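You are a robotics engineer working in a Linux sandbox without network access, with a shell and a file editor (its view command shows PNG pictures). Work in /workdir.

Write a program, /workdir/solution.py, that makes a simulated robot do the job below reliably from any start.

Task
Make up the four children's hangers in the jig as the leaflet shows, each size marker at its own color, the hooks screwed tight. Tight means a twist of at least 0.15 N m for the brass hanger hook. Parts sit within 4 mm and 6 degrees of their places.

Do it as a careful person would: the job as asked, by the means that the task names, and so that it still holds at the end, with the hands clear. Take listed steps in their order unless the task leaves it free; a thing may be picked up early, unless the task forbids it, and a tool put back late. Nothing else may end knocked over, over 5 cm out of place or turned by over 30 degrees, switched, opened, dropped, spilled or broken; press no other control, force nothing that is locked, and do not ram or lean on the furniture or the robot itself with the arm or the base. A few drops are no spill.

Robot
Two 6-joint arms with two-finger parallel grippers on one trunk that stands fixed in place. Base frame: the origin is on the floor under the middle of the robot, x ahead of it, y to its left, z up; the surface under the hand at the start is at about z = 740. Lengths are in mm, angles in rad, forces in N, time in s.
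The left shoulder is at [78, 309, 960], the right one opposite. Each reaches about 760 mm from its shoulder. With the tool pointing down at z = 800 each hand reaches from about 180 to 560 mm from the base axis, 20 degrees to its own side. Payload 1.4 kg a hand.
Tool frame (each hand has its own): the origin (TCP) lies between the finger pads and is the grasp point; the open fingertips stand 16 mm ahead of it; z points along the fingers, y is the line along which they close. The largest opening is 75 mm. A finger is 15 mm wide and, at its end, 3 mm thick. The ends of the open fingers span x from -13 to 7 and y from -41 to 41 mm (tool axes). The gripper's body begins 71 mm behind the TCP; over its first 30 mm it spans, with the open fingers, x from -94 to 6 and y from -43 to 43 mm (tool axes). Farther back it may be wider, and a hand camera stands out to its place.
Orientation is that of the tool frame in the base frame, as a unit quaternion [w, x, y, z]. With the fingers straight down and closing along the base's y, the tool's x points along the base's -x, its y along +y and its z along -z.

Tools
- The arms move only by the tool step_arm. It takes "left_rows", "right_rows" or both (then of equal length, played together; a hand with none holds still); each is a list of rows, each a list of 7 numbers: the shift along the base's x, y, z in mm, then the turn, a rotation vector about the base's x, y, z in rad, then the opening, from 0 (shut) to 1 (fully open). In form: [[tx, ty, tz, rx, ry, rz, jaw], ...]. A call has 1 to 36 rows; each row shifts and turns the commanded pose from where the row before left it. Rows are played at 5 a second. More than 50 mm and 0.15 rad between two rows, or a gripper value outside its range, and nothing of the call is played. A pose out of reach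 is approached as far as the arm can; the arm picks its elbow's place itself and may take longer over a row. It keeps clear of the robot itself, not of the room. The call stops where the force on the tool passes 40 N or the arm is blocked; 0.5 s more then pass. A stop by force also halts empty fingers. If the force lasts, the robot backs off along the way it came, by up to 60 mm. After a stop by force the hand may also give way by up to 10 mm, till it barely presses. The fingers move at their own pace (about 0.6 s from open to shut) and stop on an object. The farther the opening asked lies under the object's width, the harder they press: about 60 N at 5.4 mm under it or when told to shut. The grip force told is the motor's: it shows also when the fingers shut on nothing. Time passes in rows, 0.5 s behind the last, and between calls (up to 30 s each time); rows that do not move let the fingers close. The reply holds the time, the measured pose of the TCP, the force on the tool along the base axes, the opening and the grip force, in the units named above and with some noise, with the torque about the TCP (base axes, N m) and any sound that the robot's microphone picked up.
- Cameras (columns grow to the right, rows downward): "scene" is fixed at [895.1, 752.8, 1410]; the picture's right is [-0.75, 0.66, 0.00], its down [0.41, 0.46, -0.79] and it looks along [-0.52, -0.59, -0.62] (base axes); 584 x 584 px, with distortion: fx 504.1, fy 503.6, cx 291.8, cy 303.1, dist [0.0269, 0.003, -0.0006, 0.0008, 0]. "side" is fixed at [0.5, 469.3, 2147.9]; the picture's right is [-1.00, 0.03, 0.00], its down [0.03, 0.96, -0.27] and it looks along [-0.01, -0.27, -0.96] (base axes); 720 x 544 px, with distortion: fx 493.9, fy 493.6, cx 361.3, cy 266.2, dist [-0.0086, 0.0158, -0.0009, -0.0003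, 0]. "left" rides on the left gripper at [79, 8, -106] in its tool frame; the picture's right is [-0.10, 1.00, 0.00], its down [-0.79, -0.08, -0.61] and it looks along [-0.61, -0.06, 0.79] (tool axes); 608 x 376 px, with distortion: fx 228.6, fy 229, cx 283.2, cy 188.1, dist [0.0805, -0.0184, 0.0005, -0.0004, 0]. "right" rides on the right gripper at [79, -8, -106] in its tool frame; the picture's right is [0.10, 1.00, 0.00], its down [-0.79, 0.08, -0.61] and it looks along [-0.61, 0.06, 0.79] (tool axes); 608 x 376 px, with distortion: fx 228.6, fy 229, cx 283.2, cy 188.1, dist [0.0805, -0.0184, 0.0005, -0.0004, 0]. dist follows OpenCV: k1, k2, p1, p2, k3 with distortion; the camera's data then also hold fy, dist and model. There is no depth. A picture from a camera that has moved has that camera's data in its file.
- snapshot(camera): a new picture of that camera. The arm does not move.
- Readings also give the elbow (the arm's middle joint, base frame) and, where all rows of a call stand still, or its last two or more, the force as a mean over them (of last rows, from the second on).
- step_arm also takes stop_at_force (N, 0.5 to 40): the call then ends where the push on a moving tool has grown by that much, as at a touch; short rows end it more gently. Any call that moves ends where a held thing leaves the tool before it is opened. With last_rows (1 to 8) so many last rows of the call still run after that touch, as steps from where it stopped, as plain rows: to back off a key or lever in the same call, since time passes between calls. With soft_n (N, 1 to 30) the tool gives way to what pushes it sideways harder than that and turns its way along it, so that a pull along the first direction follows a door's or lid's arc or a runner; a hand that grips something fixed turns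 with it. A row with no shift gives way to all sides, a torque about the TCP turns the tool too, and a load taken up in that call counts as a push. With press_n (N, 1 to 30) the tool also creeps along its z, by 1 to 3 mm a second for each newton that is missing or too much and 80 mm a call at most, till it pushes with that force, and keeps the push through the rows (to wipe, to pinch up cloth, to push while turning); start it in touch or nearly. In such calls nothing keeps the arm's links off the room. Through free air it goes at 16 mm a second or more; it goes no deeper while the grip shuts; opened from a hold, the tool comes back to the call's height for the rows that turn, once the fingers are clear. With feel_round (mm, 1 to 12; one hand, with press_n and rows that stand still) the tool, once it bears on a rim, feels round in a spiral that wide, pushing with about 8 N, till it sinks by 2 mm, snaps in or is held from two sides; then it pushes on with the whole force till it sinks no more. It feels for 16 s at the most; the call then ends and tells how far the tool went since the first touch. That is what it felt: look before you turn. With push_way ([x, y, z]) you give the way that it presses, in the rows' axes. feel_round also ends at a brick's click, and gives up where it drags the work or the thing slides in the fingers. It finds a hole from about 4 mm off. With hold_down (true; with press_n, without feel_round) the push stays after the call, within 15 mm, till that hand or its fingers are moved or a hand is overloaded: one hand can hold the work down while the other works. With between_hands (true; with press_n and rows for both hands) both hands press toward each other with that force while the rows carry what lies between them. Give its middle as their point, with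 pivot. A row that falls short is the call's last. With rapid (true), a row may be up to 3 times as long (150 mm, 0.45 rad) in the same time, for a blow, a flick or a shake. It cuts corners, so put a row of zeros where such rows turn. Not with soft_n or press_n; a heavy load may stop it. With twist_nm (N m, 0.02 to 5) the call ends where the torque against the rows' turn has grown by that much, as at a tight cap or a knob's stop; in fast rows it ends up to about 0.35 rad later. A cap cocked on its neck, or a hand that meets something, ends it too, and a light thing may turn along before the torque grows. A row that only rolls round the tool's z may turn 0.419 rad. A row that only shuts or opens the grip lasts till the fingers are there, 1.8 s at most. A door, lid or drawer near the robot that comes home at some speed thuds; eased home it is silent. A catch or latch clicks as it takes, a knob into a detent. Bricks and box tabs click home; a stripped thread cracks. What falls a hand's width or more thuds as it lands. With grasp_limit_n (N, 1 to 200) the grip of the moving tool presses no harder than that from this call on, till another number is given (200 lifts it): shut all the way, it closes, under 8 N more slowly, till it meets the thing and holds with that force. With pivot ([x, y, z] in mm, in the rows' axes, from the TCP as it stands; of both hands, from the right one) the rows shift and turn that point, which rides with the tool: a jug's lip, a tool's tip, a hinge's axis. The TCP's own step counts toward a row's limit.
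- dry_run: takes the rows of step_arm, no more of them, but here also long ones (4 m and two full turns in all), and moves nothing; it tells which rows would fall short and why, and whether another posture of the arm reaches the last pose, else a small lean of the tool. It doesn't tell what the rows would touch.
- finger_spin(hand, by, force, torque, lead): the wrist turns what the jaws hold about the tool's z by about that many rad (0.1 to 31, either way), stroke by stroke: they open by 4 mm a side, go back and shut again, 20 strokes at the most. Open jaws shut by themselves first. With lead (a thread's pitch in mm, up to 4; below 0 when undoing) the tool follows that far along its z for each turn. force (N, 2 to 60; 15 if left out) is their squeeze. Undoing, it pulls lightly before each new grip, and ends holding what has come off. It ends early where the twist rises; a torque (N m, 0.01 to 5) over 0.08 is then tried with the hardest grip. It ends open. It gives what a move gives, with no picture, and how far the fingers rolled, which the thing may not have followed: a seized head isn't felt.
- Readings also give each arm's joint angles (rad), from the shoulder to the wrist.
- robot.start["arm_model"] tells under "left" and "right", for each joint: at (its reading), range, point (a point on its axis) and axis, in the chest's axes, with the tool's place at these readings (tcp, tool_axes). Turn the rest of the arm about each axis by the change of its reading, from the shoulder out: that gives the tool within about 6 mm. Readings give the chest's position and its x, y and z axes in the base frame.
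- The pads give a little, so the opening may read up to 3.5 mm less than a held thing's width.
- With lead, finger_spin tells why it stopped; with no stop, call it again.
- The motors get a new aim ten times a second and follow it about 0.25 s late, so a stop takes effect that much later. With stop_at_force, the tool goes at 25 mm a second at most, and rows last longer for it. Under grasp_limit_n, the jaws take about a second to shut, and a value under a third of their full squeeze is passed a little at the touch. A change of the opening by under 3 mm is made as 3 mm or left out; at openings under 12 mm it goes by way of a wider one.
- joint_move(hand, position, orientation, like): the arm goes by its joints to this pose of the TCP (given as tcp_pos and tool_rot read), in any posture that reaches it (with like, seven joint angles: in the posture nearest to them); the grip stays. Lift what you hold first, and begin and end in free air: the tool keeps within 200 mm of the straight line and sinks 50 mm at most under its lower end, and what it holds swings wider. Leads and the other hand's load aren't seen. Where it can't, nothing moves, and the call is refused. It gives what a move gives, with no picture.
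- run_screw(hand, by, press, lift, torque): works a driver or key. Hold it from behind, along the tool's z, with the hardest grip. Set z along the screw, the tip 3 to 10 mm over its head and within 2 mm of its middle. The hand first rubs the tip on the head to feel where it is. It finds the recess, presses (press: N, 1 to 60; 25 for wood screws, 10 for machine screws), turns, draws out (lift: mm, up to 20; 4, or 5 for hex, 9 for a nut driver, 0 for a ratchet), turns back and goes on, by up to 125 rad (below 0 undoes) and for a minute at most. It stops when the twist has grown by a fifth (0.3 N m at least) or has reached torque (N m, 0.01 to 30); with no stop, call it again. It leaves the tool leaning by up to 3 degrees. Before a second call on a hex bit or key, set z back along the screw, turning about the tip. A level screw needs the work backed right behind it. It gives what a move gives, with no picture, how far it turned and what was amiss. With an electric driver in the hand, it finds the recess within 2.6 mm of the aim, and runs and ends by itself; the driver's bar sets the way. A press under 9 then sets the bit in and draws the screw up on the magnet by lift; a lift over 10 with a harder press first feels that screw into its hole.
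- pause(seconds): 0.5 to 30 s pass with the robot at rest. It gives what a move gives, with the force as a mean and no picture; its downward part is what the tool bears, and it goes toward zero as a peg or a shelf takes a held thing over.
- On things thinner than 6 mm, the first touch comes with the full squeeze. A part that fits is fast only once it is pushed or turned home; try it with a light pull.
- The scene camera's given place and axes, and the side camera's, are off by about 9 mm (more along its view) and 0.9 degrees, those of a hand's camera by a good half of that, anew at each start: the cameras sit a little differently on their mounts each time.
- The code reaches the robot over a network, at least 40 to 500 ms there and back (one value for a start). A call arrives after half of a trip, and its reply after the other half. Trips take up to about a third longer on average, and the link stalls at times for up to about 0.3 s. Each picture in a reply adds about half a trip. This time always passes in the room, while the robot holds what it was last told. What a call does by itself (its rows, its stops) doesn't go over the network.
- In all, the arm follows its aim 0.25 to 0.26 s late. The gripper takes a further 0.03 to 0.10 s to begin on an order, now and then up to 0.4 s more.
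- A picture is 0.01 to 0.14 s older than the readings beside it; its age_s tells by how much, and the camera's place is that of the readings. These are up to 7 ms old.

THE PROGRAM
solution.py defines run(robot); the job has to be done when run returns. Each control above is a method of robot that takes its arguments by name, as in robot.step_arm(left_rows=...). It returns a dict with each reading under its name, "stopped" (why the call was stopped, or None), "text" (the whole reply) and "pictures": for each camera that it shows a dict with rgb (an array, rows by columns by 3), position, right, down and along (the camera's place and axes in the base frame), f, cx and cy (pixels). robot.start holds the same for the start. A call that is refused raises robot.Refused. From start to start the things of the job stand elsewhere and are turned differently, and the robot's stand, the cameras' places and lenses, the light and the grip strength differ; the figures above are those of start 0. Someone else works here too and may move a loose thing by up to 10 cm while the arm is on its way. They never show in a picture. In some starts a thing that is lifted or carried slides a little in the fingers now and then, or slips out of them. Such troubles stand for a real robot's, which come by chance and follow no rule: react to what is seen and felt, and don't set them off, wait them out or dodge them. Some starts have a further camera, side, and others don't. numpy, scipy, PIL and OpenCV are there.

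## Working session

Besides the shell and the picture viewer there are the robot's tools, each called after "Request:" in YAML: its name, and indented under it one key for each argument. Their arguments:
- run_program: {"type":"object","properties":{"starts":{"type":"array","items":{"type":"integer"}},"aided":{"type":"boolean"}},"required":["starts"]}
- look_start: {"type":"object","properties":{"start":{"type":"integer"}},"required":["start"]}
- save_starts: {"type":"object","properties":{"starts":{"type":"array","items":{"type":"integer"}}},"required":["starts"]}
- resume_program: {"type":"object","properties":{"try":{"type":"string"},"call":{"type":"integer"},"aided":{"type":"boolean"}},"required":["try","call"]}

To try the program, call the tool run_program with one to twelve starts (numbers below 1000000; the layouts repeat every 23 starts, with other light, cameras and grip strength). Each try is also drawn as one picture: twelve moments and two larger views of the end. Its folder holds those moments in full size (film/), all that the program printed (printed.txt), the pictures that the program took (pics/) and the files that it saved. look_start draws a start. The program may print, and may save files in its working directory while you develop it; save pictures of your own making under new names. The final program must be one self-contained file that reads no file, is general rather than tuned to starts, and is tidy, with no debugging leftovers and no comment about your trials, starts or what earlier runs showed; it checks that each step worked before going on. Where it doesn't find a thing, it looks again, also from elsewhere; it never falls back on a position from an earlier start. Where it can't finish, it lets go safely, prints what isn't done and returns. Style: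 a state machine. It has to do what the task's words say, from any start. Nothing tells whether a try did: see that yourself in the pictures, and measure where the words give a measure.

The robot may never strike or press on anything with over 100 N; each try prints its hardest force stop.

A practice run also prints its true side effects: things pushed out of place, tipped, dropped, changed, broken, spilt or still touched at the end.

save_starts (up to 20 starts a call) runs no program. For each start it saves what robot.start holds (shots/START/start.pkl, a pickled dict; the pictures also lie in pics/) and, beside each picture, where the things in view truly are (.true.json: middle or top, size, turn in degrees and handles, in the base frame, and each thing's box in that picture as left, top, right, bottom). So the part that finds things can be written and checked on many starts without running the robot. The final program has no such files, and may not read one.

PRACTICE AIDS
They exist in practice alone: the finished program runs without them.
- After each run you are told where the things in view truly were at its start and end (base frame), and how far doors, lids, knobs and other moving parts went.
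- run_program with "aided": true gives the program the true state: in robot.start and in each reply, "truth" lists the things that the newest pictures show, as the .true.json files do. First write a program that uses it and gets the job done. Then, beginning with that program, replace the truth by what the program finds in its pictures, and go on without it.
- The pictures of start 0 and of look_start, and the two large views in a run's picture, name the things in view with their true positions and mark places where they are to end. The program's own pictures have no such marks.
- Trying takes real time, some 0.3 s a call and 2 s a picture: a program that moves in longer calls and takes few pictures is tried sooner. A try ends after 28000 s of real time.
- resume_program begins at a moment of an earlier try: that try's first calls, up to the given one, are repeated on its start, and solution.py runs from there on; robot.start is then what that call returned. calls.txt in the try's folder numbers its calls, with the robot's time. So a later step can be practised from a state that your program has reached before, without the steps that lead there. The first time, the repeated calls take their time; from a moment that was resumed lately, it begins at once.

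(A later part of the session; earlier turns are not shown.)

```bash
cd /workdir; cat src/l_mount.py
```

```text
# ======================================================================================
# Putting a hanger together
# ======================================================================================

# Heights of the parts' origins over the body's foot when they are home.
SEATS = {"body": 0.0, "ring": BODY_TOP + 4.2, **dict.fromkeys(COLOURS, BODY_TOP + 16.7), "hook": BODY_TOP + 24.8}
HOPS = [(0, 0)] + [tuple(level(angle * DEG)[:2] * radius) for radius, angles in (
    (2.0, (0, 180, 60, 240, 120, 300)), (3.7, (0, 180, 30, 210, 150, 330, 90, 270, 60, 240, 120, 300))) for angle in angles]
TWIST = 0.27
IN_SLOT = np.array([4, 4, 2, 3 * DEG, 3 * DEG, 2 * DEG])


def as_one(parts):
    """Parts as one shape, and its pose."""
    frame = parts[0].pose
    return Group([(part.shape, inverse(frame) @ part.pose) for part in parts]), frame


def measure_hanger(world, slot, views, spread=IN_SLOT, spans=WIDE_SPANS):
    """Move a hanger to where the views show it. Gives the share of its edges that agree, or of its discs' if that is less."""
    parts, screens = world.stack(slot), world.solids(world.stack(slot))
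    shape, before = as_one(parts)
    frame, agreed = max((fit(shape, before, views, spread, screens, some) for some in (spans, spans[-3:])), key=lambda r: r[1] or 0)
    if (agreed or 0) > 0.35:
        for part in parts:
            part.put(frame @ inverse(before) @ part.pose)
    on_top = fit(*as_one(parts[1:3]), views, IN_SLOT / 8, screens, (2, 2))[1] if parts[1:] else None
    trace("  hanger", slot, agreed, on_top, "moved", apply(frame, EZ * STUD_TOP) - apply(before, EZ * STUD_TOP), "off", slot_error(world, slot) / [1, 1, 1, DEG, DEG, DEG])
    return min(agreed or 0.0, 1.0 if on_top is None else on_top)


def slot_error(world, slot):
    """How the hanger is off its place, at the height of the stud's tip."""
    body = world.stack(slot)[0].pose
    place = max(slot_poses(world, slot), key=lambda frame: frame[:3, 0] @ body[:3, 0])
    return difference(place @ pose(EZ * STUD_TOP), body @ pose(EZ * STUD_TOP))


def look_at_hanger(arm, slot, sides=(-55, 0, 55)):
    return look_round(arm, apply(slot_poses(arm.world, slot)[0], EZ * 70), 185.0, sides)


def hold_over(arm, slot, height, doubtful=False):
    """Bring the held part over its place and measure it there. Gives the pose at which it is to meet that place.

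    When in doubt, or when things do not show where they should, the jig and the hanger are measured anew first."""
    world, kind = arm.world, arm.held.kind

    def base():
        return world.fixture("jig") if kind == "body" else world.stack(slot)[0].pose

    for _ in range(3):
        if doubtful:
            back_off(arm, 25.0)
            find_again(arm, "jig")
            if kind != "body":
                measure_hanger(world, slot, look_at_hanger(arm, slot))
        planned = mounting_pose(arm, kind, arm.hold, slot)
        if planned is None:
            break
        local = inverse(base()) @ planned @ arm.hold
        arm.travel(shifted(planned, EZ * height))
        view = look_at_load(arm)
        doubtful = view.seen.get("jig", 1) < 0.25 or kind != "body" and measure_hanger(world, slot, [view], IN_SLOT / 8, (3, 2, 2)) < 0.3
        tool = base() @ local @ inverse(arm.hold)
        if not doubtful and apart(tool, planned)[1] < 5 * DEG:
            return tool
    raise Setback("the %s cannot be brought to its place" % kind)


def hop_to(arm, tool, hop, height):
    """Stand still over a pose, off it by so much toward the camera and to the side."""
    toward = unit(tool[:3, 0] * (1, 1, 0))
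    above = shifted(tool, toward * hop[0] + np.cross(EZ, toward) * hop[1] + EZ * height)
    arm.line(above)
    arm.settle(above, 0.45)


def sink(arm, tool, depth):
    """Aim so far under the pose. Gives how far under it the hand has got."""
    arm.push(EZ * (tool[2, 3] - depth - arm.aim[2, 3]), 3.0, rest=1)
    return tool[2, 3] - arm.tool[2, 3]


def lower_into_slot(arm, tool):
    near = shifted(tool, EZ * 4)
    arm.line(near, 5.0)
    arm.settle(near, 0.5, 3)
    depth = sink(arm, tool, 2.0)
    trace("  seated", arm.tool[:3, 3] - tool[:3, 3], arm.force)
    return depth


def seat_body(arm, slot):
    tool = hold_over(arm, slot, 48.0)
    for aside in (0, 2, -2, 4, -4):
        hop_to(arm, tool, (0, aside), 31.0)
        if sink(arm, tool, -18.0) > -22.0:
            lower_into_slot(arm, tool)
            let_go(arm, "jig", slot)
            return back_off(arm, 50.0)
        arm.push(EZ * 13)
    raise Setback("the body does not go into its slot")


def thread_disc(arm, slot):
    """Feel for the stud with the disc's hole, and slide the disc down it."""
    kind = arm.held.kind
    for again, hops in enumerate((HOPS[:7], HOPS)):
        tool = hold_over(arm, slot, 32.0, again)
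        for hop in hops:
            hop_to(arm, tool, hop, 2.5)
            first = sink(arm, tool, 4.0)
            second = sink(arm, tool, 7.0) if first > 0.8 else first
            trace("  hop", np.array(hop), first, second, arm.tool[:2, 3] - tool[:2, 3], arm.force)
            if second - first > 1.5 and second > 3.5:
                sink(arm, tool, STUD_TOP + SHAPES[kind].high[2] - SEATS[kind] - 0.5)
                trace("  down", arm.tool[:3, 3] - tool[:3, 3], arm.force)
                let_go(arm, "jig", slot, 12.0)
                return back_off(arm)
            sink(arm, tool, -4.0)
        sink(arm, tool, -15.0)
    raise Setback("the %s does not go onto the stud" % kind)


def lifts_hanger(arm, slot):
    """Raise the held hook a little and see whether the hanger's discs come along, as they do once the thread has taken."""
    before = arm.look()
    arm.push(EZ * (arm.tool[2, 3] + 9.5 - arm.aim[2, 3]), 4.0, rest=1)
    after = arm.look()
    arm.rig.refresh([before, after])
    before.mask_gripper(3)
    marks = before.visible(*as_one(arm.world.stack(slot)[1:]))
    if len(marks) < 12:
        return False
    points = np.vstack([marks.at + marks.out * offset for offset in (-2.5, -1.2, 1.2, 2.5)])
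    colours = before.sample(before.smooth, before.project(points))

    def mismatch(pixels):
        return min(np.abs(after.sample(after.smooth, pixels + shift) - colours).mean() for shift in itertools.product((-2, -1, 0, 1, 2), repeat=2))

    trace("  lift test", after.tool[2, 3] - before.tool[2, 3], mismatch(before.project(points)), mismatch(after.project(points)))
    return mismatch(before.project(points)) < 0.6 * mismatch(after.project(points))


def start_hook(arm, slot):
    """Set the hook's nut on the stud and turn it until the thread holds it."""
    world = arm.world
    for again, hops in enumerate((HOPS[:7], HOPS[:15])):
        tool = hold_over(arm, slot, 14.0, again)
        tip = apply(tool, arm.hold[:3, 3])
        for hop in hops:
            hop_to(arm, tool, np.array(hop) * 1.3, 3.0)
            depth = sink(arm, tool, 5.0)
            trace("  hop", np.array(hop), depth, apply(arm.tool, arm.hold[:3, 3]) - tip, arm.force)
            if lifts_hanger(arm, slot):
                sink(arm, tool, depth + 2.0)
                angles = itertools.takewhile(lambda a: arm.room(turned_about(arm.aim, tip, turn(-EZ * a))) > 0.1, np.arange(50, 171, 10) * DEG)
                arm.spin(tip, -max(angles, default=40 * DEG), -0.4)
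                part = arm.held
                let_go(arm, "jig", slot, 22.0)
                body = world.stack(slot)[0].pose
                return part.put(body @ flat_pose(0, 0, STUD_TOP - 1.5, heading(body[:3, :3].T @ part.pose[:3, 0])))
        sink(arm, tool, -12.0)
    raise Setback("the hook's thread does not take")


def tighten(arm, point, idle):
    """Turn on in small steps. Tells whether the twist has grown to what is asked."""
    twists = [0.0]
    while len(twists) < 16 and arm.room(turned_about(arm.aim, point, turn(-EZ * 3 * DEG))) > 0.03:
        arm.spin(point, -2.5 * DEG)
        arm.push(np.zeros(3), rest=1)
        twists.append(arm.twist() - idle)
        if np.mean(twists[-2:]) > TWIST:
            break
    trace("   twist", twists, idle)
    return np.mean(twists[-2:]) > TWIST


def screw_hook(arm, slot):
    """Turn the hook home by half turns, gripping its loop anew for each."""
    world, grips = arm.world, list(loop_grips((8,)))
    hook, idle = world.stack(slot)[-1], [0.05]
    for stroke in range(24):
        point = hook.pose[:3, 3]
        frame = flat_pose(*point, heading(hook.pose[:3, 0]))
        frame[:3, 3] += apply(hook.pose, EZ * LOOP_CENTRE) - apply(frame, EZ * LOOP_CENTRE)

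        def swing(tool):
            return wrap(heading(-tool[:3, 0]) - arm.bearing(point))

        grip = min(grips, key=lambda g: abs(swing(frame @ g.local) - 12 * DEG))
        tool = frame @ grip.local
        if apart(arm.aim, tool)[0] > 12:
            arm.jaws(grip.opening)
            arm.travel(shifted(tool, EZ * 25))
        else:
            arm.jaws(53.0)
            arm.push(EZ * 1.5)
            arm.spin(point, swing(tool) - swing(arm.aim))
        arm.line(tool)
        arm.settle(tool, 0.8, 2)
        arm.shut(SQUEEZE["hook"])
        if not 1.8 < arm.opening < WIRE + 2.5:
            raise Setback("the fingers missed the hook's loop")
        stopped = arm.spin(point, -88 * DEG - swing(tool), -1.5, twist_nm=0.2)
        hook.tight = bool(stopped) and tighten(arm, point, np.median(idle))
        turned = swing(arm.tool) - swing(tool)
        trace("  stroke", stroke, round(swing(tool) / DEG), round(turned / DEG), arm.twist(), arm.force, arm.tool[:3, 3] - tool[:3, 3])
        hook.put(hook.pose @ flat_pose(0, 0, turned / (2 * math.pi), turned))
        if hook.tight:
            arm.follow([arm.read], 5.0)
            arm.jaws(grip.opening)
            return back_off(arm, 30.0)
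        idle += [] if stopped else [min(0.12, arm.twist())]
    raise Setback("the hook does not get tight")


def measure_on_stud(world, part, views):
    """How far above its seat a ring, marker or hook is; None if the views do not show it on the stud."""
    body, best = world.stack(part.slot)[0].pose, (0.0, None)
    yaw = heading(body[:3, :3].T @ part.pose[:3, 0])
    yaws = yaw + np.arange(0, 360, 20) * DEG if part.kind == "hook" else [yaw]
    spread = np.array([0.8, 0.8, 3, 2 * DEG, 2 * DEG, 10 * DEG])
    for angle, height in itertools.product(yaws, (0, 4)):
        frame, agreed = fit(part.shape, body @ flat_pose(0, 0, SEATS[part.kind] + height, angle), views, spread, world.solids([part]))
        best = max(best, (agreed or 0, frame), key=lambda result: result[0])
        if best[0] > 0.7:
            break
    trace("  on stud", part.kind, best[0], None if best[1] is None else (inverse(body) @ best[1])[:3, 3] - EZ * SEATS[part.kind])
    if best[0] < 0.35:
        return None
    local = inverse(body) @ best[1]
    part.put(body @ flat_pose(0, 0, local[2, 3], heading(local[:3, 0])))
    return local[2, 3] - SEATS[part.kind]


def straighten(arm, slot):
    """Lift a finished hanger a little by its hook and set it down in the middle of its slot."""
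    world = arm.world
    parts = world.stack(slot)
    body, hook = parts[0].pose, parts[-1]
    place = max(slot_poses(world, slot), key=lambda frame: frame[:3, 0] @ body[:3, 0])
    grip = best_grip(arm, hook, list(loop_grips((0, 8, 15))))
    if grip is None:
        raise Setback("the hanger cannot be reached")
    tool = hook.pose @ grip.local
    arm.jaws(grip.opening)
    arm.travel(shifted(tool, EZ * 25))
    arm.observe()
    descend(arm, tool, 16.0)
    arm.shut(SQUEEZE["hook"])
    lower_into_slot(arm, place @ inverse(body) @ arm.tool)
    for part in parts:
        part.put(place @ inverse(body) @ part.pose)
    arm.jaws(grip.opening)
    back_off(arm, 30.0)
```

```bash
cd /workdir; cat src/m_job.py
```

```text
# ======================================================================================
# The job, as a state machine
# ======================================================================================

# Each arm first looks at these y from above, then at (y, yaw, pitch, roll) from many sides.
OVERVIEW = {"left": (520, 380, 230), "right": (-200, -60, 60)}
TOUR = {"left": [(480, 70, 0, 0), (480, 30, 20, 20), (400, -20, -12, -15), (200, -70, 5, -10), (60, -45, 25, 0),
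                 (200, -10, -12, 18), (200, 60, 5, 0), (300, 0, 30, 0)],
        "right": [(120, 75, 10, 0), (100, 40, 25, 15), (-60, 25, -12, -18), (-100, 75, 0, 0), (-100, 0, 25, 0),
                  (-200, -20, -10, 18), (-150, -70, 5, 0), (-80, -40, 20, -15)]}
FIXTURES = {"jig": ("left", (0, 400)), "rack": ("left", (250, 800)), "mat": ("right", (-400, 150))}
LAYERS = ("body", "ring", "size marker", "hook")
PATIENCE = 14


class Job:
    """Each state does one step, checks it, and returns the next state. A Setback leads to the state `recover`."""

    def __init__(self, robot):
        self.robot, self.world = robot, World()
        self.left, self.right = (Arm(robot, hand, self.world) for hand in HANDS)
        self.resume = self.survey
        self.kind = self.slot = self.part = None
        self.attempts, self.given_up, self.inspected = collections.Counter(), set(), set()

    def run(self, state):
        while state:
            try:
                state = state()
            except (Setback, self.robot.Refused) as setback:
                print("Setback: %s." % setback)
                self.attempts["setbacks"] += 1
                if self.attempts["setbacks"] > 6 * PATIENCE:
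                    self.resume = self.finish
                state = self.recover if self.attempts["setbacks"] < 7 * PATIENCE else None

    def tires_of(self, what, patience=PATIENCE):
        self.attempts[what] += 1
        return self.attempts[what] > patience

    def nearer_arm(self, point):
        return self.left if point[1] > 40 else self.right

    def survey(self):
        """Look the table over with both hand cameras, calibrate the arms on the fixtures, and find the parts."""
        if self.tires_of("survey", 3):
            return self.finish
        world, shift = self.world, 25 * (self.attempts["survey"] - 1)
        own, views = [], {hand: [] for hand in HANDS}
        for arm in (self.left, self.right):
            arm.jaws(WIDEST)
            sights = [((420, y), 330, (0, 0, 0)) for y in OVERVIEW[arm.hand]] + [((460, y), 290, angles) for y, *angles in TOUR[arm.hand]]
            for (x, y), distance, angles in sights:
                tool = arm.vantage(np.array([x + shift, y, TABLE]), distance + shift, *np.array(angles) * DEG)
                if tool is not None:
                    own += [arm.look()] * (arm.jaw > 0)
                    arm.travel(tool)
                    if arm.jaw > 0:
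                        own.append(arm.look())
                        arm.shut(20)
                    views[arm.hand].append(arm.look())
            arm.park()
        every = views["left"] + views["right"]
        for view in own:
            world.rig.learn(view, ["fingers"])
        for name, (hand, within) in FIXTURES.items():
            if not (name in world.rig.fixtures or find_fixture(world, name, views[hand][:3], within) or find_fixture(world, name, views[hand][3:], within)):
                raise Setback("the %s is not to be seen" % name)
        for view in every:
            world.learn(view)
        world.white = {hand: table_hue(views[hand]) for hand in HANDS}
        world.rig.refresh(every)
        if not read_patches(world, every):
            raise Setback("the colour patches are not to be seen")
        for view in own:
            world.rig.learn(view, ["fingers"])
        for view in every:
            world.learn(view)
        world.rig.refresh(every)
        for y in RACK_SLOTS:
            world.add("body", "rack", world.fixture("rack") @ pose((0, y, PLATE)))
        take_stock(world, [view for view in every if min(view.seen.values(), default=0) > 0.4])
        world.mark_bounds(every)
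        self.left.margin = self.right.margin = 0.06
        trace("survey", world.patches, world.edge, [{k: round(q, 2) for k, q in view.seen.items()} for view in every[::4]])
        trace(" | ".join("%s %s %d %.2f" % (part.kind, part.at.round(), tilt_of(part.pose) / DEG, part.grade) for part in world.parts))
        self.resume = self.place_jig
        return self.place_jig

    def place_jig(self):
        if self.attempts["jig"] and not find_again(self.left, "jig") and not self.tires_of("jig unseen", 2):
            raise Setback("the jig is not to be seen")
        goal = better_jig_place(self.world)
        if goal is None or self.tires_of("jig", 5):
            self.resume = self.choose
            return self.choose
        draw_jig(self.left, goal)
        return self.place_jig

    def needs(self):
        """What is still to be mounted, as (layer, slot), in the leaflet's order and the far slots first."""
        world = self.world
        for layer in range(len(LAYERS)):
            origin = world.fixture("rack")[:3, 3] if layer == 0 else arm_base("left")
            for slot in sorted(range(len(SLOTS)), key=lambda k: -norm(slot_poses(world, k)[0][:3, 3] - origin)):
                stack = world.stack(slot)
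                if len(stack) <= layer or not stack[layer].done:
                    yield layer, slot

    def choose(self):
        world = self.world
        need = next((need for need in self.needs() if need[1] not in self.given_up), None)
        if need is None:
            return self.inspect
        layer, self.slot = need
        if self.tires_of(need):
            self.given_up.add(self.slot)
            return self.choose
        self.kind = world.patches[self.slot] if layer == 2 else LAYERS[layer]
        trace("==", self.kind, self.slot, self.attempts[need])
        if len(world.stack(self.slot)) > layer:
            self.part = world.stack(self.slot)[layer]
            return self.check
        goal = slot_poses(world, self.slot)[0][:3, 3] if layer == 0 else arm_base("left")
        self.part = min(world.loose(self.kind), default=None,
                        key=lambda part: norm(part.at - goal) / 100 + part.trials + 3 * (part.grade < SURE) - 2 * (part is self.part))
        return self.seek if self.part is None else self.fetch

    def seek(self):
        """Look for a missing part: first where one was last lost, then all over the table."""
        world, random = self.world, np.random.default_rng(self.attempts["seek"])
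        self.attempts["seek"] += 1
        places = [np.r_[x, y, TABLE] + np.r_[random.uniform(-40, 40, 2), 0] for x in (370, 590) for y in (-260, -80, 90, 270, 480)]
        if world.last_loss is not None:
            near = np.r_[world.last_loss[:2], TABLE]
            places = [near] + sorted(places, key=lambda place: norm(place - near))
        known, world.fallen = world.sure_of(self.kind), False
        for count, place in enumerate(places):
            if count == 1:
                find_again(self.nearer_arm(world.fixture(home_of(self.kind))[:3, 3]), home_of(self.kind))
            take_stock(world, look_round(self.nearer_arm(place), place, 270.0, (-45, 0, 45)), [self.kind], place)
            if world.sure_of(self.kind) > known:
                break
        return self.choose

    def fetch(self):
        """Get the part into the left hand as it is to be mounted, or else bring it a step nearer to that."""
        world, part, slot, left, right = self.world, self.part, self.slot, self.left, self.right
        handy = upright(part) and norm((part.at - arm_base("left"))[:2]) < 530
        take_stock(world, look_round(left if handy else self.nearer_arm(part.at), part.at), [part.kind], part.at)
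        if part not in world.parts:
            return self.choose
        if upright(part):
            grip = best_grip(left, part, mounting_grips(part.kind), lambda g: mounting_pose(left, part.kind, g.hold, slot) is not None)
            if grip:
                pick(left, part, grip)
                return self.mount
        grip = best_grip(right, part, offering_grips(part.kind), lambda g: meeting(right, left, part.kind, g.hold, slot) is not None)
        if grip:
            pick(right, part, grip)
            return self.pass_on
        spots = free_spots(world, part, upright(part))[:5]
        for arm in sorted((left, right), key=lambda arm: arm is not self.nearer_arm(part.at)):
            grip = best_grip(arm, part, carrying_grips(world, part), lambda g: resting_pose(arm, part, g.hold, g.opening, spots) is not None)
            if grip:
                arm.make_way(spots[0])
                pick(arm, part, grip)
                set_down(arm, grip.firm)
                part.trials += self.tires_of(("carry", self.kind, slot), 1)
                return self.choose
        if part.kind == "hook" and rake(self.nearer_arm(part.at), part):
            return self.choose
        raise Setback("there is no way to take the %s" % part.kind)

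    def pass_on(self):
        plan = meeting(self.right, self.left, self.kind, self.right.hold, self.slot)
        if plan is None:
            raise Setback("the %s cannot be passed on as it is held" % self.kind)
        hand_over(self.right, self.left, *plan)
        return self.mount

    def mount(self):
        self.left.make_way(slot_poses(self.world, self.slot)[0][:3, 3])
        {"body": seat_body, "hook": start_hook}.get(self.kind, thread_disc)(self.left, self.slot)
        self.part.grade = 1.0
        return self.screw if self.kind == "hook" else self.check

    def screw(self):
        screw_hook(self.left, self.slot)
        return self.check

    def check(self):
        """Look at the part just mounted. One that is not home counts as loose again; a hook is screwed on."""
        world, part, slot = self.world, self.part, self.slot
        views = look_at_hanger(self.left, slot, (-55, 0, 55) if part.kind in ("body", "hook") else (-45, 45))
        if part.kind == "body":
            seen, error = measure_hanger(world, slot, views) > 0.35, slot_error(world, slot)
            part.done = seen and norm(error[:3]) < 2.5 + 0.4 * part.trials and norm(error[3:]) < 4 * DEG
        else:
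            measure_on_stud(world, part, views)
            measure_hanger(world, slot, views, IN_SLOT / 2)
            height = measure_on_stud(world, part, views)
            seen = height is not None
            part.done = seen and height < 2.5 and (part.tight or part.kind != "hook")
        if not seen:
            world.lose(part)
            return self.seek
        if not part.done and part.kind == "hook":
            return self.screw
        if not part.done:
            part.slot, part.trials = None, part.trials + 1
        return self.choose

    def inspect(self):
        """Look at each finished hanger once more, and straighten one that has shifted in its slot."""
        world = self.world
        for slot in set(range(len(SLOTS))) - self.given_up - self.inspected:
            self.part = None
            measure_hanger(world, slot, look_at_hanger(self.left, slot))
            error = slot_error(world, slot)
            if norm(error[:3]) < 2.2 and norm(error[3:]) < 3 * DEG:
                self.inspected.add(slot)
            elif self.tires_of(("inspect", slot), 3):
                self.inspected.add(slot)
                if norm(error[:3]) > 4 or norm(error[3:]) > 6 * DEG:
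                    print("Not done: the hanger at the %s patch does not sit straight." % world.patches[slot])
            else:
                straighten(self.left, slot)
            return self.inspect
        return self.finish

    def free_hands(self):
        """Put down what is held, open what is shut on something, and lift the hands."""
        for arm in sorted((self.right, self.left), key=lambda arm: arm.held is not None):
            if arm.held and not self.tires_of(("put down", self.attempts["setbacks"] // 3), 2):
                back_off(arm, 25.0)
                set_down(arm)
            if arm.held:
                put_down_anyhow(arm)
            if arm.jaw == 0:
                arm.jaws(arm.opening + 16)
            if arm.tool[2, 3] < TABLE + 130 or arm.clearance(arm.tool, self.world.solids(), enough=25.0) < 25:
                back_off(arm, max(HOVER, TABLE + 135 - arm.tool[2, 3]))

    def recover(self):
        if self.part:
            self.part.trials += 1
        self.free_hands()
        if self.resume != self.choose:
            return self.resume
        find_again(self.left, "jig")
        return self.seek if self.world.fallen else self.choose

    def finish(self):
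        self.resume = self.finish
        self.free_hands()
        self.right.park()
        self.left.park()

    def report(self):
        if not self.world.patches:
            return print("Not done: the jig, the rack and the mat were not all found, so nothing was mounted.")
        for layer, slot in self.needs():
            print("Not done: the %s at the %s patch." % (LAYERS[layer], self.world.patches[slot]))
        if not any(self.needs()):
            print("All four hangers are made up.")


def run(robot):
    job = Job(robot)
    job.run(job.survey)
    job.report()
```

```bash
cd /workdir; cat src/j_skills.py
```

```text
# ======================================================================================
# Looking closely, picking up, passing on and putting down
# ======================================================================================

AS_TAKEN = np.array([1.5, 0.3, 0.5, 0.7 * DEG, 1.5 * DEG, 0.7 * DEG])
SLID = np.array([5, 0.5, 5, 3 * DEG, 12 * DEG, 3 * DEG])
WIDE_SPANS = (10, 7, 4, 3, 2, 2)


def look_round(arm, point, distance=210.0, sides=(-40, 40)):
    """Aligned views of a point from several sides."""
    views = []
    arm.make_way(point)
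    for side in sorted(sides, key=lambda s: abs(wrap(arm.bearing(point) + s * DEG - heading(-arm.tool[:3, 0])))):
        tool = arm.vantage(point, distance, arm.bearing(point) + side * DEG, 8 * DEG)
        if tool is not None and arm.route(tool) is not None:
            arm.travel(tool)
            views.append(arm.observe())
    return views


def find_again(arm, name):
    """Measure a fixture where it is believed to be, or else search round there. Tells whether it was seen."""
    before = arm.world.fixture(name)
    views = look_round(arm, before[:3, 3] + EZ * 20, 270.0, (-55, 0, 50))
    trace("seen", name, [view.seen for view in views], show(before, arm.world.fixture(name)))
    if views and np.median([view.seen.get(name, 0) for view in views]) > 0.42:
        return True
    return find_fixture(arm.world, name, views, (before[1, 3] - 150, before[1, 3] + 150))


def look_again(arm, part):
    """Measure a part once more from where the hand is; it has to be about where it was."""
    view = arm.observe()
    spread = SAME_LEVEL / (6 if part.kind == "body" else 1)
    frame, agreed = fit(*part.solid, [view], spread, arm.world.solids([part]), (5, 3, 2, 2))
    trace("  again", part.kind, agreed, apply(frame, part.shape.middle) - part.at, view.seen)
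    if (agreed or 0) < 0.35:
        raise Setback("the %s is not where it was" % part.kind)
    part.put(shifted(part.pose, apply(frame, part.shape.middle) - part.at) if part.kind in DISCS else frame)


def look_at_load(arm):
    """Measure how the held part sits in the fingers, allowing for its having slid. Gives the view."""
    view = arm.observe()
    view.mask_gripper(2, load=False)
    shape, frame, axes = arm.held.shape, view.tool @ arm.hold, view.tool[:3, :3]
    fits = [fit(shape, frame, [view], AS_TAKEN, (), (4, 3, 2, 2), axes), fit(shape, frame, [view], SLID, (), WIDE_SPANS, axes)]
    if (fits[0][1] or 0) < 0.5:
        fits += [fit(shape, turned_about(frame, view.tool[:3, 3], turn(axes[:, 1] * angle * DEG)), [view], SLID, (), WIDE_SPANS, axes)
                 for angle in (-12, 12, -25, 25)]
    trace("  load", arm.held.kind, arm.opening, [(round(q or 0, 2), show_in(view.tool, frame, f)) for f, q in fits[:2]], len(fits))

    def merit(result):
        """A change that shows little, as one along the camera's sight does, has to fit the better."""
        depths = [np.linalg.norm(apply(at, shape.core) - view.eye, axis=1) for at in (frame, result[0])]
        return (result[1] or 0) + 0.1 * (result is fits[0]) - 0.045 * min(6.0, np.abs(depths[1] - depths[0]).mean())

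    trace("   merits", [merit(result) for result in fits])
    frame, agreed = max(fits, key=merit)
    if (agreed or 0) < 0.3:
        raise Setback("the %s does not sit in the fingers as it should" % arm.held.kind)
    arm.hold = inverse(view.tool) @ frame
    view.load = shape, arm.hold
    view.mask_gripper(3)
    return view


def descend(arm, tool, height):
    """Come in to a pose; the last piece begins from a corrected place."""
    above = shifted(tool, way_in(tool) * height)
    arm.line(above)
    arm.settle(above, 0.7)
    if arm.push(-way_in(tool) * height, 4.0, rest=1) or apart(arm.tool, tool)[0] > 5.5:
        raise Setback("something is in the way of the fingers")
    arm.settle(tool, 0.8, 2)


def grasp(arm, part, grip, frame):
    """Shut the fingers on a part that has this pose, and make sure that they hold it."""
    missed = inverse(arm.tool) @ frame @ grip.local
    arm.shut(SQUEEZE[part.kind])
    trace("  grasp", part.kind, missed[:3, 3], arm.opening, arm.force)
    if not max(1.8, grip.width - 3.5) < arm.opening < grip.width + 2.5:
        raise Setback("the fingers missed the %s" % part.kind)
    arm.take(part, shifted(grip.hold, missed[:3, 3] * (1, 0, 1)))


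def pick(arm, part, grip):
    tool = part.pose @ grip.local
    trace("pick", arm.hand, part.kind, part.at, round(tilt_of(part.pose) / DEG), round(grip.cost, 1), tool[:3, 2], grip.opening)
    arm.make_way(part.at)
    arm.jaws(grip.opening)
    arm.travel(shifted(tool, way_in(tool) * HOVER))
    look_again(arm, part)
    descend(arm, part.pose @ grip.local, 18.0)
    if not grip.firm:
        arm.push(-EZ * 6.0, 3.0, rest=1)
    grasp(arm, part, grip, part.pose)
    back_off(arm, HOVER if grip.firm else 2 * HOVER)
    if grip.firm:
        look_at_load(arm)


def let_go(arm, anchor, slot=None, spare=14.0):
    part, frame, arm.held = arm.held, arm.tool @ arm.hold, None
    part.put(frame, anchor)
    part.slot = slot
    arm.jaws(arm.opening + spare)


def back_off(arm, height=HOVER):
    """Lift the hand straight out as far as the arm can; for the rest of the height it is drawn in too."""
    way = way_in(arm.aim)
    straight = max([up for up in np.linspace(0, height, 9) if arm.room(shifted(arm.aim, way * up)) > 0.02], default=0.0)
    above = arm.raised(shifted(arm.aim, way * straight), height - straight) if straight < height else None
    arm.follow([shifted(arm.command, way * straight)] + ([] if above is None else [forward(arm.hand, above)[0]]), 10.0, rest=1)


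def set_down(arm, firm=True):
    """Put the held part on a free spot, upright if that can be done, or else back where it was."""
    world, part = arm.world, arm.held
    tool = rack_pose(arm) if part.kind == "body" else None
    if tool is None:
        tool = resting_pose(arm, part, arm.hold, arm.opening + 14, free_spots(world, part, abs(arm.hold[2, 2]) > 0.7))
    if tool is None:
        tool = part.pose @ inverse(arm.hold)
    trace("set down", part.kind, tool[:3, 3], tool[:3, 2], round(tilt_of(tool @ arm.hold) / DEG))
    frame = tool @ arm.hold
    arm.make_way(tool[:3, 3])
    arm.travel(shifted(tool, way_in(tool) * (HOVER if firm else 2 * HOVER)))
    if firm:
        look_at_load(arm)
        tool = shifted(tool, EZ * (lowest([(part.shape, frame)]) - lowest([(part.shape, tool @ arm.hold)])))
    descend(arm, tool if firm else shifted(tool, EZ * 2), 8.0)
    let_go(arm, "mat")
    part.put(at_rest(world, part.kind, part.pose))
    back_off(arm)


def put_down_anyhow(arm):
    """Lower the held part onto whatever is under it; afterwards it has to be looked for."""
    for _ in range(12):
        room = arm.clearance(arm.aim, arm.world.solids(), enough=40.0)
        if room > 2 and arm.room(shifted(arm.aim, -EZ * room)) > 0.02:
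            arm.push(-EZ * room, 8.0)
    arm.lose_load()


def other_hand_error(view, arm):
    """The small shift from where the arm's fingers are believed to be to where this view shows them."""
    fingers = Group([(FINGERS[side], pose(EY * side * arm.opening / 2)) for side in (-1, 1)])
    frame, agreed = fit(fingers, arm.tool, [view], np.array([4, 4, 4] + [0.5 * DEG] * 3), [], (8, 5, 3, 2, 2))
    trace("  other hand", agreed, frame[:3, 3] - arm.tool[:3, 3])
    return (frame[:3, 3] - arm.tool[:3, 3]) * ((agreed or 0) > 0.4)


def hand_over(giver, taker, tool, grip):
    """Pass the held part from hand to hand, and measure from the side how the taker has it."""
    part = giver.held
    trace("hand over", tool[:3, 3], tool[:3, 2], (tool @ giver.hold @ grip.local)[:3, 2])
    giver.make_way(tool[:3, 3])
    giver.travel(tool)
    taker.jaws(grip.opening)
    before = giver.tool @ giver.hold @ grip.local @ pose(-EZ * 28)
    taker.travel(before)
    taker.settle(before, 1.0)
    view = look_at_load(giver)
    frame = shifted(giver.tool @ giver.hold, -other_hand_error(view, taker))
    taker.line(frame @ grip.local, 6.0)
    taker.settle(frame @ grip.local, 1.0, 2)
    grasp(taker, part, grip, frame)
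    giver.held = None
    giver.jaws(giver.opening + 22)
    giver.line(giver.aim @ pose(-EZ * 35), 10.0)
    giver.jaws(WIDEST)
    view = giver.observe()
    fingers = shifted(taker.tool, other_hand_error(view, taker))
    frame, agreed = fit(part.shape, fingers @ taker.hold, [view], SLID / 2, hand_solids(taker.hand, fingers, taker.opening), WIDE_SPANS[1:], fingers[:3, :3])
    trace("  from the side", agreed, show_in(fingers, fingers @ taker.hold, frame))
    if (agreed or 0) > 0.4:
        along_pads = difference(np.eye(4), inverse(fingers) @ frame @ inverse(taker.hold)) * (1, 0, 1, 0, 1, 0)
        taker.hold = nudge(np.eye(4), along_pads) @ taker.hold
    giver.park()


def rake(arm, part):
    """Draw a hook that lies beyond reach nearer, with the shut fingers in its loop. Tells whether there was a way."""
    world, base, options = arm.world, arm_base(arm.hand) * (1, 1, 0), []
    centre = apply(part.pose, EZ * LOOP_CENTRE) * (1, 1, 0)
    obstacles, floor = world.keep_out + world.solids([part]), float(world.ground(centre))
    gap_way = unit(part.pose[:3, :3] @ (0.5, 0, -0.87))
    for swing, length in itertools.product(range(-60, 61, 15), (30, 50, 75, 100, 130)):
        way = level(arm.bearing(centre) + math.pi + swing * DEG)
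        track = centre + np.outer(np.linspace(0, length + 8, 12), way)
        gain = norm(centre - base) - norm(track[-1] - base)
        if (world.ground(track, 10) <= floor).all() and gain > 15:
            for pitch, roll in itertools.product((25, 35, 43, 50, 56), (0, 90, -90)):
                tool = pad_at(centre + way * 7, tool_axes(arm.bearing(centre), pitch * DEG) @ turn(EZ * roll * DEG), 0)
                tool[2, 3] += floor + 0.5 - lowest(hand_solids(arm.hand, tool, 0)[:2])
                options.append((pitch / 10 - gain / 20 + 4 * max(0, way @ gap_way - 0.5) + strain(arm, tool), (tool, way * length)))
    best = cheapest(options, lambda o: max(crowding(arm, shifted(o[0], o[1] * share), 0.0, obstacles, heights=(0,)) for share in (0, 0.5, 1)))
    if best is None:
        return False
    tool, stroke = best
    trace("rake", tool[:3, 3], tool[:3, 2], stroke)
    arm.shut(20)
    arm.travel(shifted(tool, EZ * 30))
    arm.settle(shifted(tool, EZ * 30), 1.0)
    before = part.at
    look_again(arm, part)
    tool = shifted(tool, (part.at - before) * (1, 1, 0))
    arm.line(shifted(tool, EZ * 8))
    arm.settle(shifted(tool, EZ * 8), 0.8)
    arm.line(shifted(tool, -EZ * 2.5), 4.0, rest=1)
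    arm.line(shifted(tool, stroke - EZ * 2.5), 6.0, rest=1)
    arm.line(shifted(tool, stroke * (1 - 6 / norm(stroke)) + EZ * HOVER), 10.0)
    part.put(shifted(part.pose, stroke))
    return True
```

```bash
cd /workdir; cat src/f_arm.py; cat dev.py
```

```text
# ======================================================================================
# Moving an arm
# ======================================================================================

class Setback(Exception):
    """A step did not work out; the state machine looks again and takes it up anew."""


class Bump(Setback):
    """An arm has run into something."""


class Arm:
    """One arm. Poses given to it are true poses in the room; it corrects for the arm's errors."""

    def __init__(self, robot, hand, world):
        self.robot, self.hand, self.world, self.rig = robot, hand, world, world.rig
        self.note(robot.start)
        self.command, self.jaw = self.read, self.opening
        self.held, self.hold, self.width = None, np.eye(4), 0.0
        self.margin = 0.12
        world.arms[hand] = self

    def note(self, reply):
        w, x, y, z = reply[self.hand + "_tool_rot"]
        self.read = pose(reply[self.hand + "_tcp_pos"], Rotation.from_quat([x, y, z, w]).as_matrix())
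        self.force = np.array(reply[self.hand + "_ft_force"], float)
        self.moment = np.array(reply[self.hand + "_moment"], float)
        self.opening = float(reply[self.hand + "_opening"])
        self.joints = np.delete(reply[self.hand + "_joint angles"], 2)

    @property
    def tool(self):
        return self.rig.true_tool(self.hand, self.read)

    @property
    def aim(self):
        """The true pose that the arm is told to take; against a touch it lies beyond the tool."""
        return self.rig.true_tool(self.hand, self.command)

    def room(self, tool):
        """How far the joints are from their ends, both as they read and as they truly stand."""
        if meets_robot(tool):
            return -1.0
        return min(joint_room(self.rig.read_joints(self.hand, tool)), joint_room(backward(self.hand, tool)))

    def solids(self, tool=None, opening=None):
        tool = self.tool if tool is None else tool
        solids = arm_solids(self.hand, tool, self.opening if opening is None else opening)
        return solids + ([(self.held.shape, tool @ self.hold)] if self.held else [])

    def as_read(self, tool):
        joints = self.rig.read_joints(self.hand, tool)
        if joint_room(joints) < 0:
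            raise Setback("a pose is out of reach")
        return forward(self.hand, joints)[0]

    def send(self, goals, jaws=None, **options):
        """Play one row for each goal (a pose as the arm reads it). Tells whether the call was stopped."""
        jaws = [self.jaw] * len(goals) if jaws is None else jaws
        for first in range(0, len(goals), 36):
            rows, before = [], self.command
            for goal, jaw in zip(goals[first:first + 36], jaws[first:first + 36]):
                step = np.r_[goal[:3, 3] - before[:3, 3], turn_vector(goal[:3, :3] @ before[:3, :3].T)]
                rows.append([*map(float, step.round(5)), float(np.clip(jaw / WIDEST, 0, 1))])
                before, self.jaw = goal, jaw
            reply = self.robot.step_arm(**{self.hand + "_rows": rows}, **options)
            self.command = before
            for arm in self.world.arms.values():
                arm.note(reply)
            stop = reply["stopped"] or ("fell short" if "as far as the arm can" in reply["text"] else None)
            if stop:
                trace("  stopped", self.hand, stop)
                self.command = self.read
            for arm in self.world.arms.values():
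                arm.check_load(stop or "")
            if stop and ("blocked" in stop or "force on the tool" in stop):
                raise Bump("the %s arm has run into something" % self.hand)
            if stop:
                return stop
        return None

    def check_load(self, stop):
        gone = "(%s hand): the held thing left" % self.hand in stop or self.opening < self.width - max(1.6, 0.2 * self.width)
        if self.held and self.jaw == 0 and gone:
            raise Setback("the %s slipped out of the fingers" % self.lose_load().kind)

    def lose_load(self):
        """Until it is found, the part is taken to have fallen back to where it was picked up."""
        part, self.held = self.held, None
        part.grade, self.world.fallen, self.world.last_loss = 0.0, True, self.tool[:3, 3]
        return part

    def follow(self, waypoints, pace=30.0, spin=0.13, rest=0, **options):
        """Go straight from one pose (as read) to the next."""
        goals = [self.command]
        for point in waypoints:
            start, (length, angle) = goals[-1], apart(goals[-1], point)
            count = max(1, math.ceil(max(length / pace, angle / spin) - 1e-6))
            goals += [blend(start, point, (k + 1) / count) for k in range(count)]
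        return self.send(goals[1:] + goals[-1:] * rest, **options)

    def line(self, tool, pace=15.0, **options):
        """Go straight to a pose."""
        start, (length, angle) = self.aim, apart(self.aim, tool)
        count = max(1, int(max(length / 40, angle / 0.25)))
        return self.follow([self.as_read(blend(start, tool, (k + 1) / count)) for k in range(count)], pace, **options)

    def push(self, shift, pace=5.0, **options):
        """Shift the aim, keeping whatever pressure there is."""
        return self.follow([shifted(self.command, shift)], pace, **options)

    def spin(self, point, angle, feed=0.0, **options):
        """Turn about the upright through a point, rising by feed."""
        start, count = self.aim, math.ceil(abs(angle) / 0.14)
        shares = np.arange(1, count + 1) / count
        return self.send([self.as_read(shifted(turned_about(start, point, turn(EZ * angle * s)), EZ * feed * s)) for s in shares], **options)

    def settle(self, tool, tolerance=0.5, tries=4):
        """In free air, correct until the readings say that the tool is there."""
        goal = self.as_read(tool)
        for _ in range(tries):
            length, angle = apart(self.read, goal)
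            if length < tolerance and angle < 0.6 * DEG * max(1.0, tolerance):
                break
            turned = goal[:3, :3] @ self.read[:3, :3].T @ self.command[:3, :3]
            self.follow([pose(self.command[:3, 3] + goal[:3, 3] - self.read[:3, 3], turned)], 10.0, rest=1)
            self.command = goal

    def jaws(self, opening):
        if abs(opening - self.jaw) > 0.5:
            self.send([self.command] * 3, [opening] * 3)

    def shut(self, force):
        self.send([self.command] * 5, [0.0] * 5, grasp_limit_n=force)

    def take(self, part, hold):
        self.held, self.hold, self.width = part, hold, self.opening

    def twist(self):
        """The torque against a clockwise turn about the upright through the fingers."""
        return float(self.moment[2])

    def look(self):
        data = self.robot.snapshot(camera=self.hand)["pictures"][self.hand]
        return View(data, self.hand, self.opening, self.held and (self.held.shape, self.hold))

    def observe(self):
        """A picture that is aligned with the fixtures."""
        view = self.look()
        self.world.learn(view)
        return view

    def clearance(self, tool, obstacles, opening=None, enough=15.0):
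        solids = self.solids(tool, opening)
        return gap(solids, obstacles, min(enough, self.world.headroom(solids)))

    def sweep(self, a, b):
        """Joint angles on the way from one posture to another."""
        count = max(1, math.ceil(np.abs(b - a).max() / 0.07))
        return [a + (b - a) * (k + 1) / count for k in range(count)]

    def raised(self, tool, height):
        """A posture above this pose, drawn in toward the arm's base as far as reach demands."""
        inward = unit((arm_base(self.hand) - tool[:3, 3]) * (1, 1, 0))
        for back in range(0, 260, 10):
            above = shifted(tool, EZ * height + inward * back)
            if self.room(above) > self.margin:
                return self.rig.read_joints(self.hand, above)
        return None

    def detours(self, here, tool):
        """Lists of postures to go by: none, then higher and higher ones, then such as come in from the side."""
        yield []
        floor = max(here[2, 3], tool[2, 3])
        for aside, height in itertools.product((None,) + tuple(range(8)), (0, 30, 60, 100, 140, 190)):
            shift = np.zeros(3) if aside is None else 75 * level(self.bearing(tool[:3, 3]) + math.pi + aside * 135 * DEG)
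            stops = [self.raised(p, floor + height - p[2, 3]) for p in (here, shifted(tool, shift))]
            yield stops if aside is None else stops + [self.raised(shifted(tool, shift), 5)]
            if aside is not None:
                yield [self.raised(shifted(here, shift), 5), self.raised(shifted(here, shift), floor + height - here[2, 3]),
                       self.raised(tool, floor + height - tool[2, 3])]

    def route(self, tool):
        """Postures that lead to the pose with room to spare; None if there is no way."""
        obstacles = self.world.obstacles(self)
        start, end = backward(self.hand, self.command), self.rig.read_joints(self.hand, tool)
        start = self.joints if start is None else start
        if joint_room(end) < 0:
            return None
        here = self.aim
        ends = [(at, min(room - 1, 0.7 * room)) for at in (here, tool) for room in [self.clearance(at, obstacles)]]

        def free(joints, ample):
            at = forward(self.hand, joints + self.rig.joint_errors(self.hand, joints))[0]
            wanted = min([ample] + [room + 0.15 * apart(at, place)[0] for place, room in ends])
            return (meets_robot(here) or not meets_robot(at)) and self.clearance(at, obstacles, enough=max(wanted, 1.0)) >= wanted

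        for ample in (12.0, 4.0):
            for stops in self.detours(here, tool):
                if all(stop is not None for stop in stops):
                    stops = [start] + stops + [end]
                    way = [joints for a, b in zip(stops, stops[1:]) for joints in self.sweep(a, b)]
                    if all(free(joints, ample) for joints in way[::3] + way[1::3] + way[2::3]):
                        return way
        return None

    def travel(self, tool):
        """Go to a pose through free air."""
        way = self.route(tool)
        if way is None:
            raise Setback("no free way for the %s hand" % self.hand)
        poses = [forward(self.hand, joints)[0] for joints in way]
        if self.follow(poses, 40.0, rest=1):
            raise Setback("the %s hand was stopped on its way" % self.hand)
        if apart(self.read, self.command)[0] > 4:
            self.settle(tool, 2.0)

    def park(self):
        home = pose((230, 100 + 380 * SIDE[self.hand], 1000), tool_axes(0))
        if apart(self.aim, home)[0] > 20:
            self.travel(home)

    def make_way(self, point):
        """Have the other arm leave the place where this one is to work."""
        for other in self.world.arms.values():
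            if other is not self and SIDE[other.hand] * (other.tool[1, 3] - point[1]) < 330:
                other.park()

    def facing(self, target, distance, yaw, pitch=0.0, roll=0.0):
        """The pose from which the camera has the target in the free middle of its picture."""
        axes = tool_axes(yaw, pitch, roll)
        sight = unit((-0.38, -0.06 * SIDE[self.hand], 0.92))
        return pose(target - axes @ (sight * distance + MOUNT[self.hand][:3, 3]), axes)

    def bearing(self, point):
        return heading(point - arm_base(self.hand))

    def vantage(self, target, distance, yaw, pitch=0.0, roll=0.0):
        """A free pose near the one asked for from which the camera faces the target, or None."""
        obstacles = self.world.obstacles(self)
        options = itertools.product((0, -20, 20, 45, 70, 100), (0, 6, 12, 18, 26, 34), (0, 15, 30, 50))
        for farther, lean, back in sorted(options, key=lambda o: abs(o[0]) / 20 + o[1] / 6 + o[2] / 10):
            outward = self.bearing(target)
            heads = yaw - np.clip(wrap(yaw - outward), -back * DEG, back * DEG)
            tool = self.facing(target, distance + farther, heads, pitch, roll)
            tool = turned_about(tool, target, turn(-level(outward + math.pi / 2) * lean * DEG))
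            if self.room(tool) > self.margin and self.clearance(tool, obstacles) > 12:
                return tool
        return None
import sys,os,time,types; sys.path[:0]=['/workdir']
from lib0 import *
_src=''.join(open(f).read() for f in sorted(glob.glob('/workdir/src/*.py'))+['/workdir/exp/rec.py'])
open('/workdir/tmp/all.py','w').write(_src)
exec(compile(_src,'/workdir/tmp/all.py','exec'))
def trace(*a): print(' '.join(map(fmt,a))[:260])
def draw(p,px,fx=2,g=.8,col=(0,0,255)):
    im=cv2.resize((255*(p.rgb[:,:,::-1]/255.)**g).astype(np.uint8),None,fx=fx,fy=fx,interpolation=cv2.INTER_CUBIC)
    for u in px: cv2.circle(im,tuple(np.round(((u+.5)*fx-.5)*16).astype(int)),12,col,-1,shift=4)
    return im
def rundir(run): return sorted(glob.glob(f'/workdir/runs/{run}*'),key=len)[0]
_logs={}
def log(run):
    if run not in _logs: _logs[run]={e['n'] if e['call']!='start' else 0:e for e in pickle.load(open(rundir(run)+'/log.pkl','rb'))}
    return _logs[run]
def reading(run,n):
    L=log(run)
    while n not in L or 'left_opening' not in L[n]: n-=1
    return L[n]
def view(run,n,load=None):
    e=log(run)[n]; h=e['kw']['camera']; d=dict(e['pictures'][h])
    F=sorted(glob.glob(rundir(run)+'/pics/*.png'),key=lambda f:int(os.path.basename(f).split('_')[0])); S=snaps(run); f=F[S.index(n)-len(S)]
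    assert norm(np.array(json.load(open(f[:-3]+'json'))['position'])-d['position'])<.2
    d['rgb']=cv2.imread(f)[:,:,::-1].copy(); v=View(d,h,reading(run,n)[h+'_opening'],load); v.n=n; return v
def snaps(run,a=0,b=1e9): return [n for n,e in log(run).items() if e['call']=='snapshot' and a<=n<=b]
class Dummy:
    class Refused(Exception): pass
def job_at(run,n,name='*'):
    f=max((f for f in glob.glob(rundir(run)+f'/st/*_{name}.pkl') if int(os.path.basename(f)[:4])<=n),key=lambda f:(os.path.basename(f)[:4],os.path.getmtime(f)))
    r=Dummy(); r.start=reading(run,int(os.path.basename(f)[:4])); j=Job(r); restore(j,f); return j
def overlay(v,solids,screens=(),fx=2): return draw(v,np.vstack([np.zeros((0,2))]+[v.project(v.visible(*s,screens).at) for s in solids]),fx)
def crop(im,v,p,r=70,fx=2):
    u=((v.project(np.array(p))+.5)*fx).astype(int); im=cv2.copyMakeBorder(im,*[r*fx]*4,0); return im[u[1]:u[1]+2*r*fx,u[0]:u[0]+2*r*fx]
```

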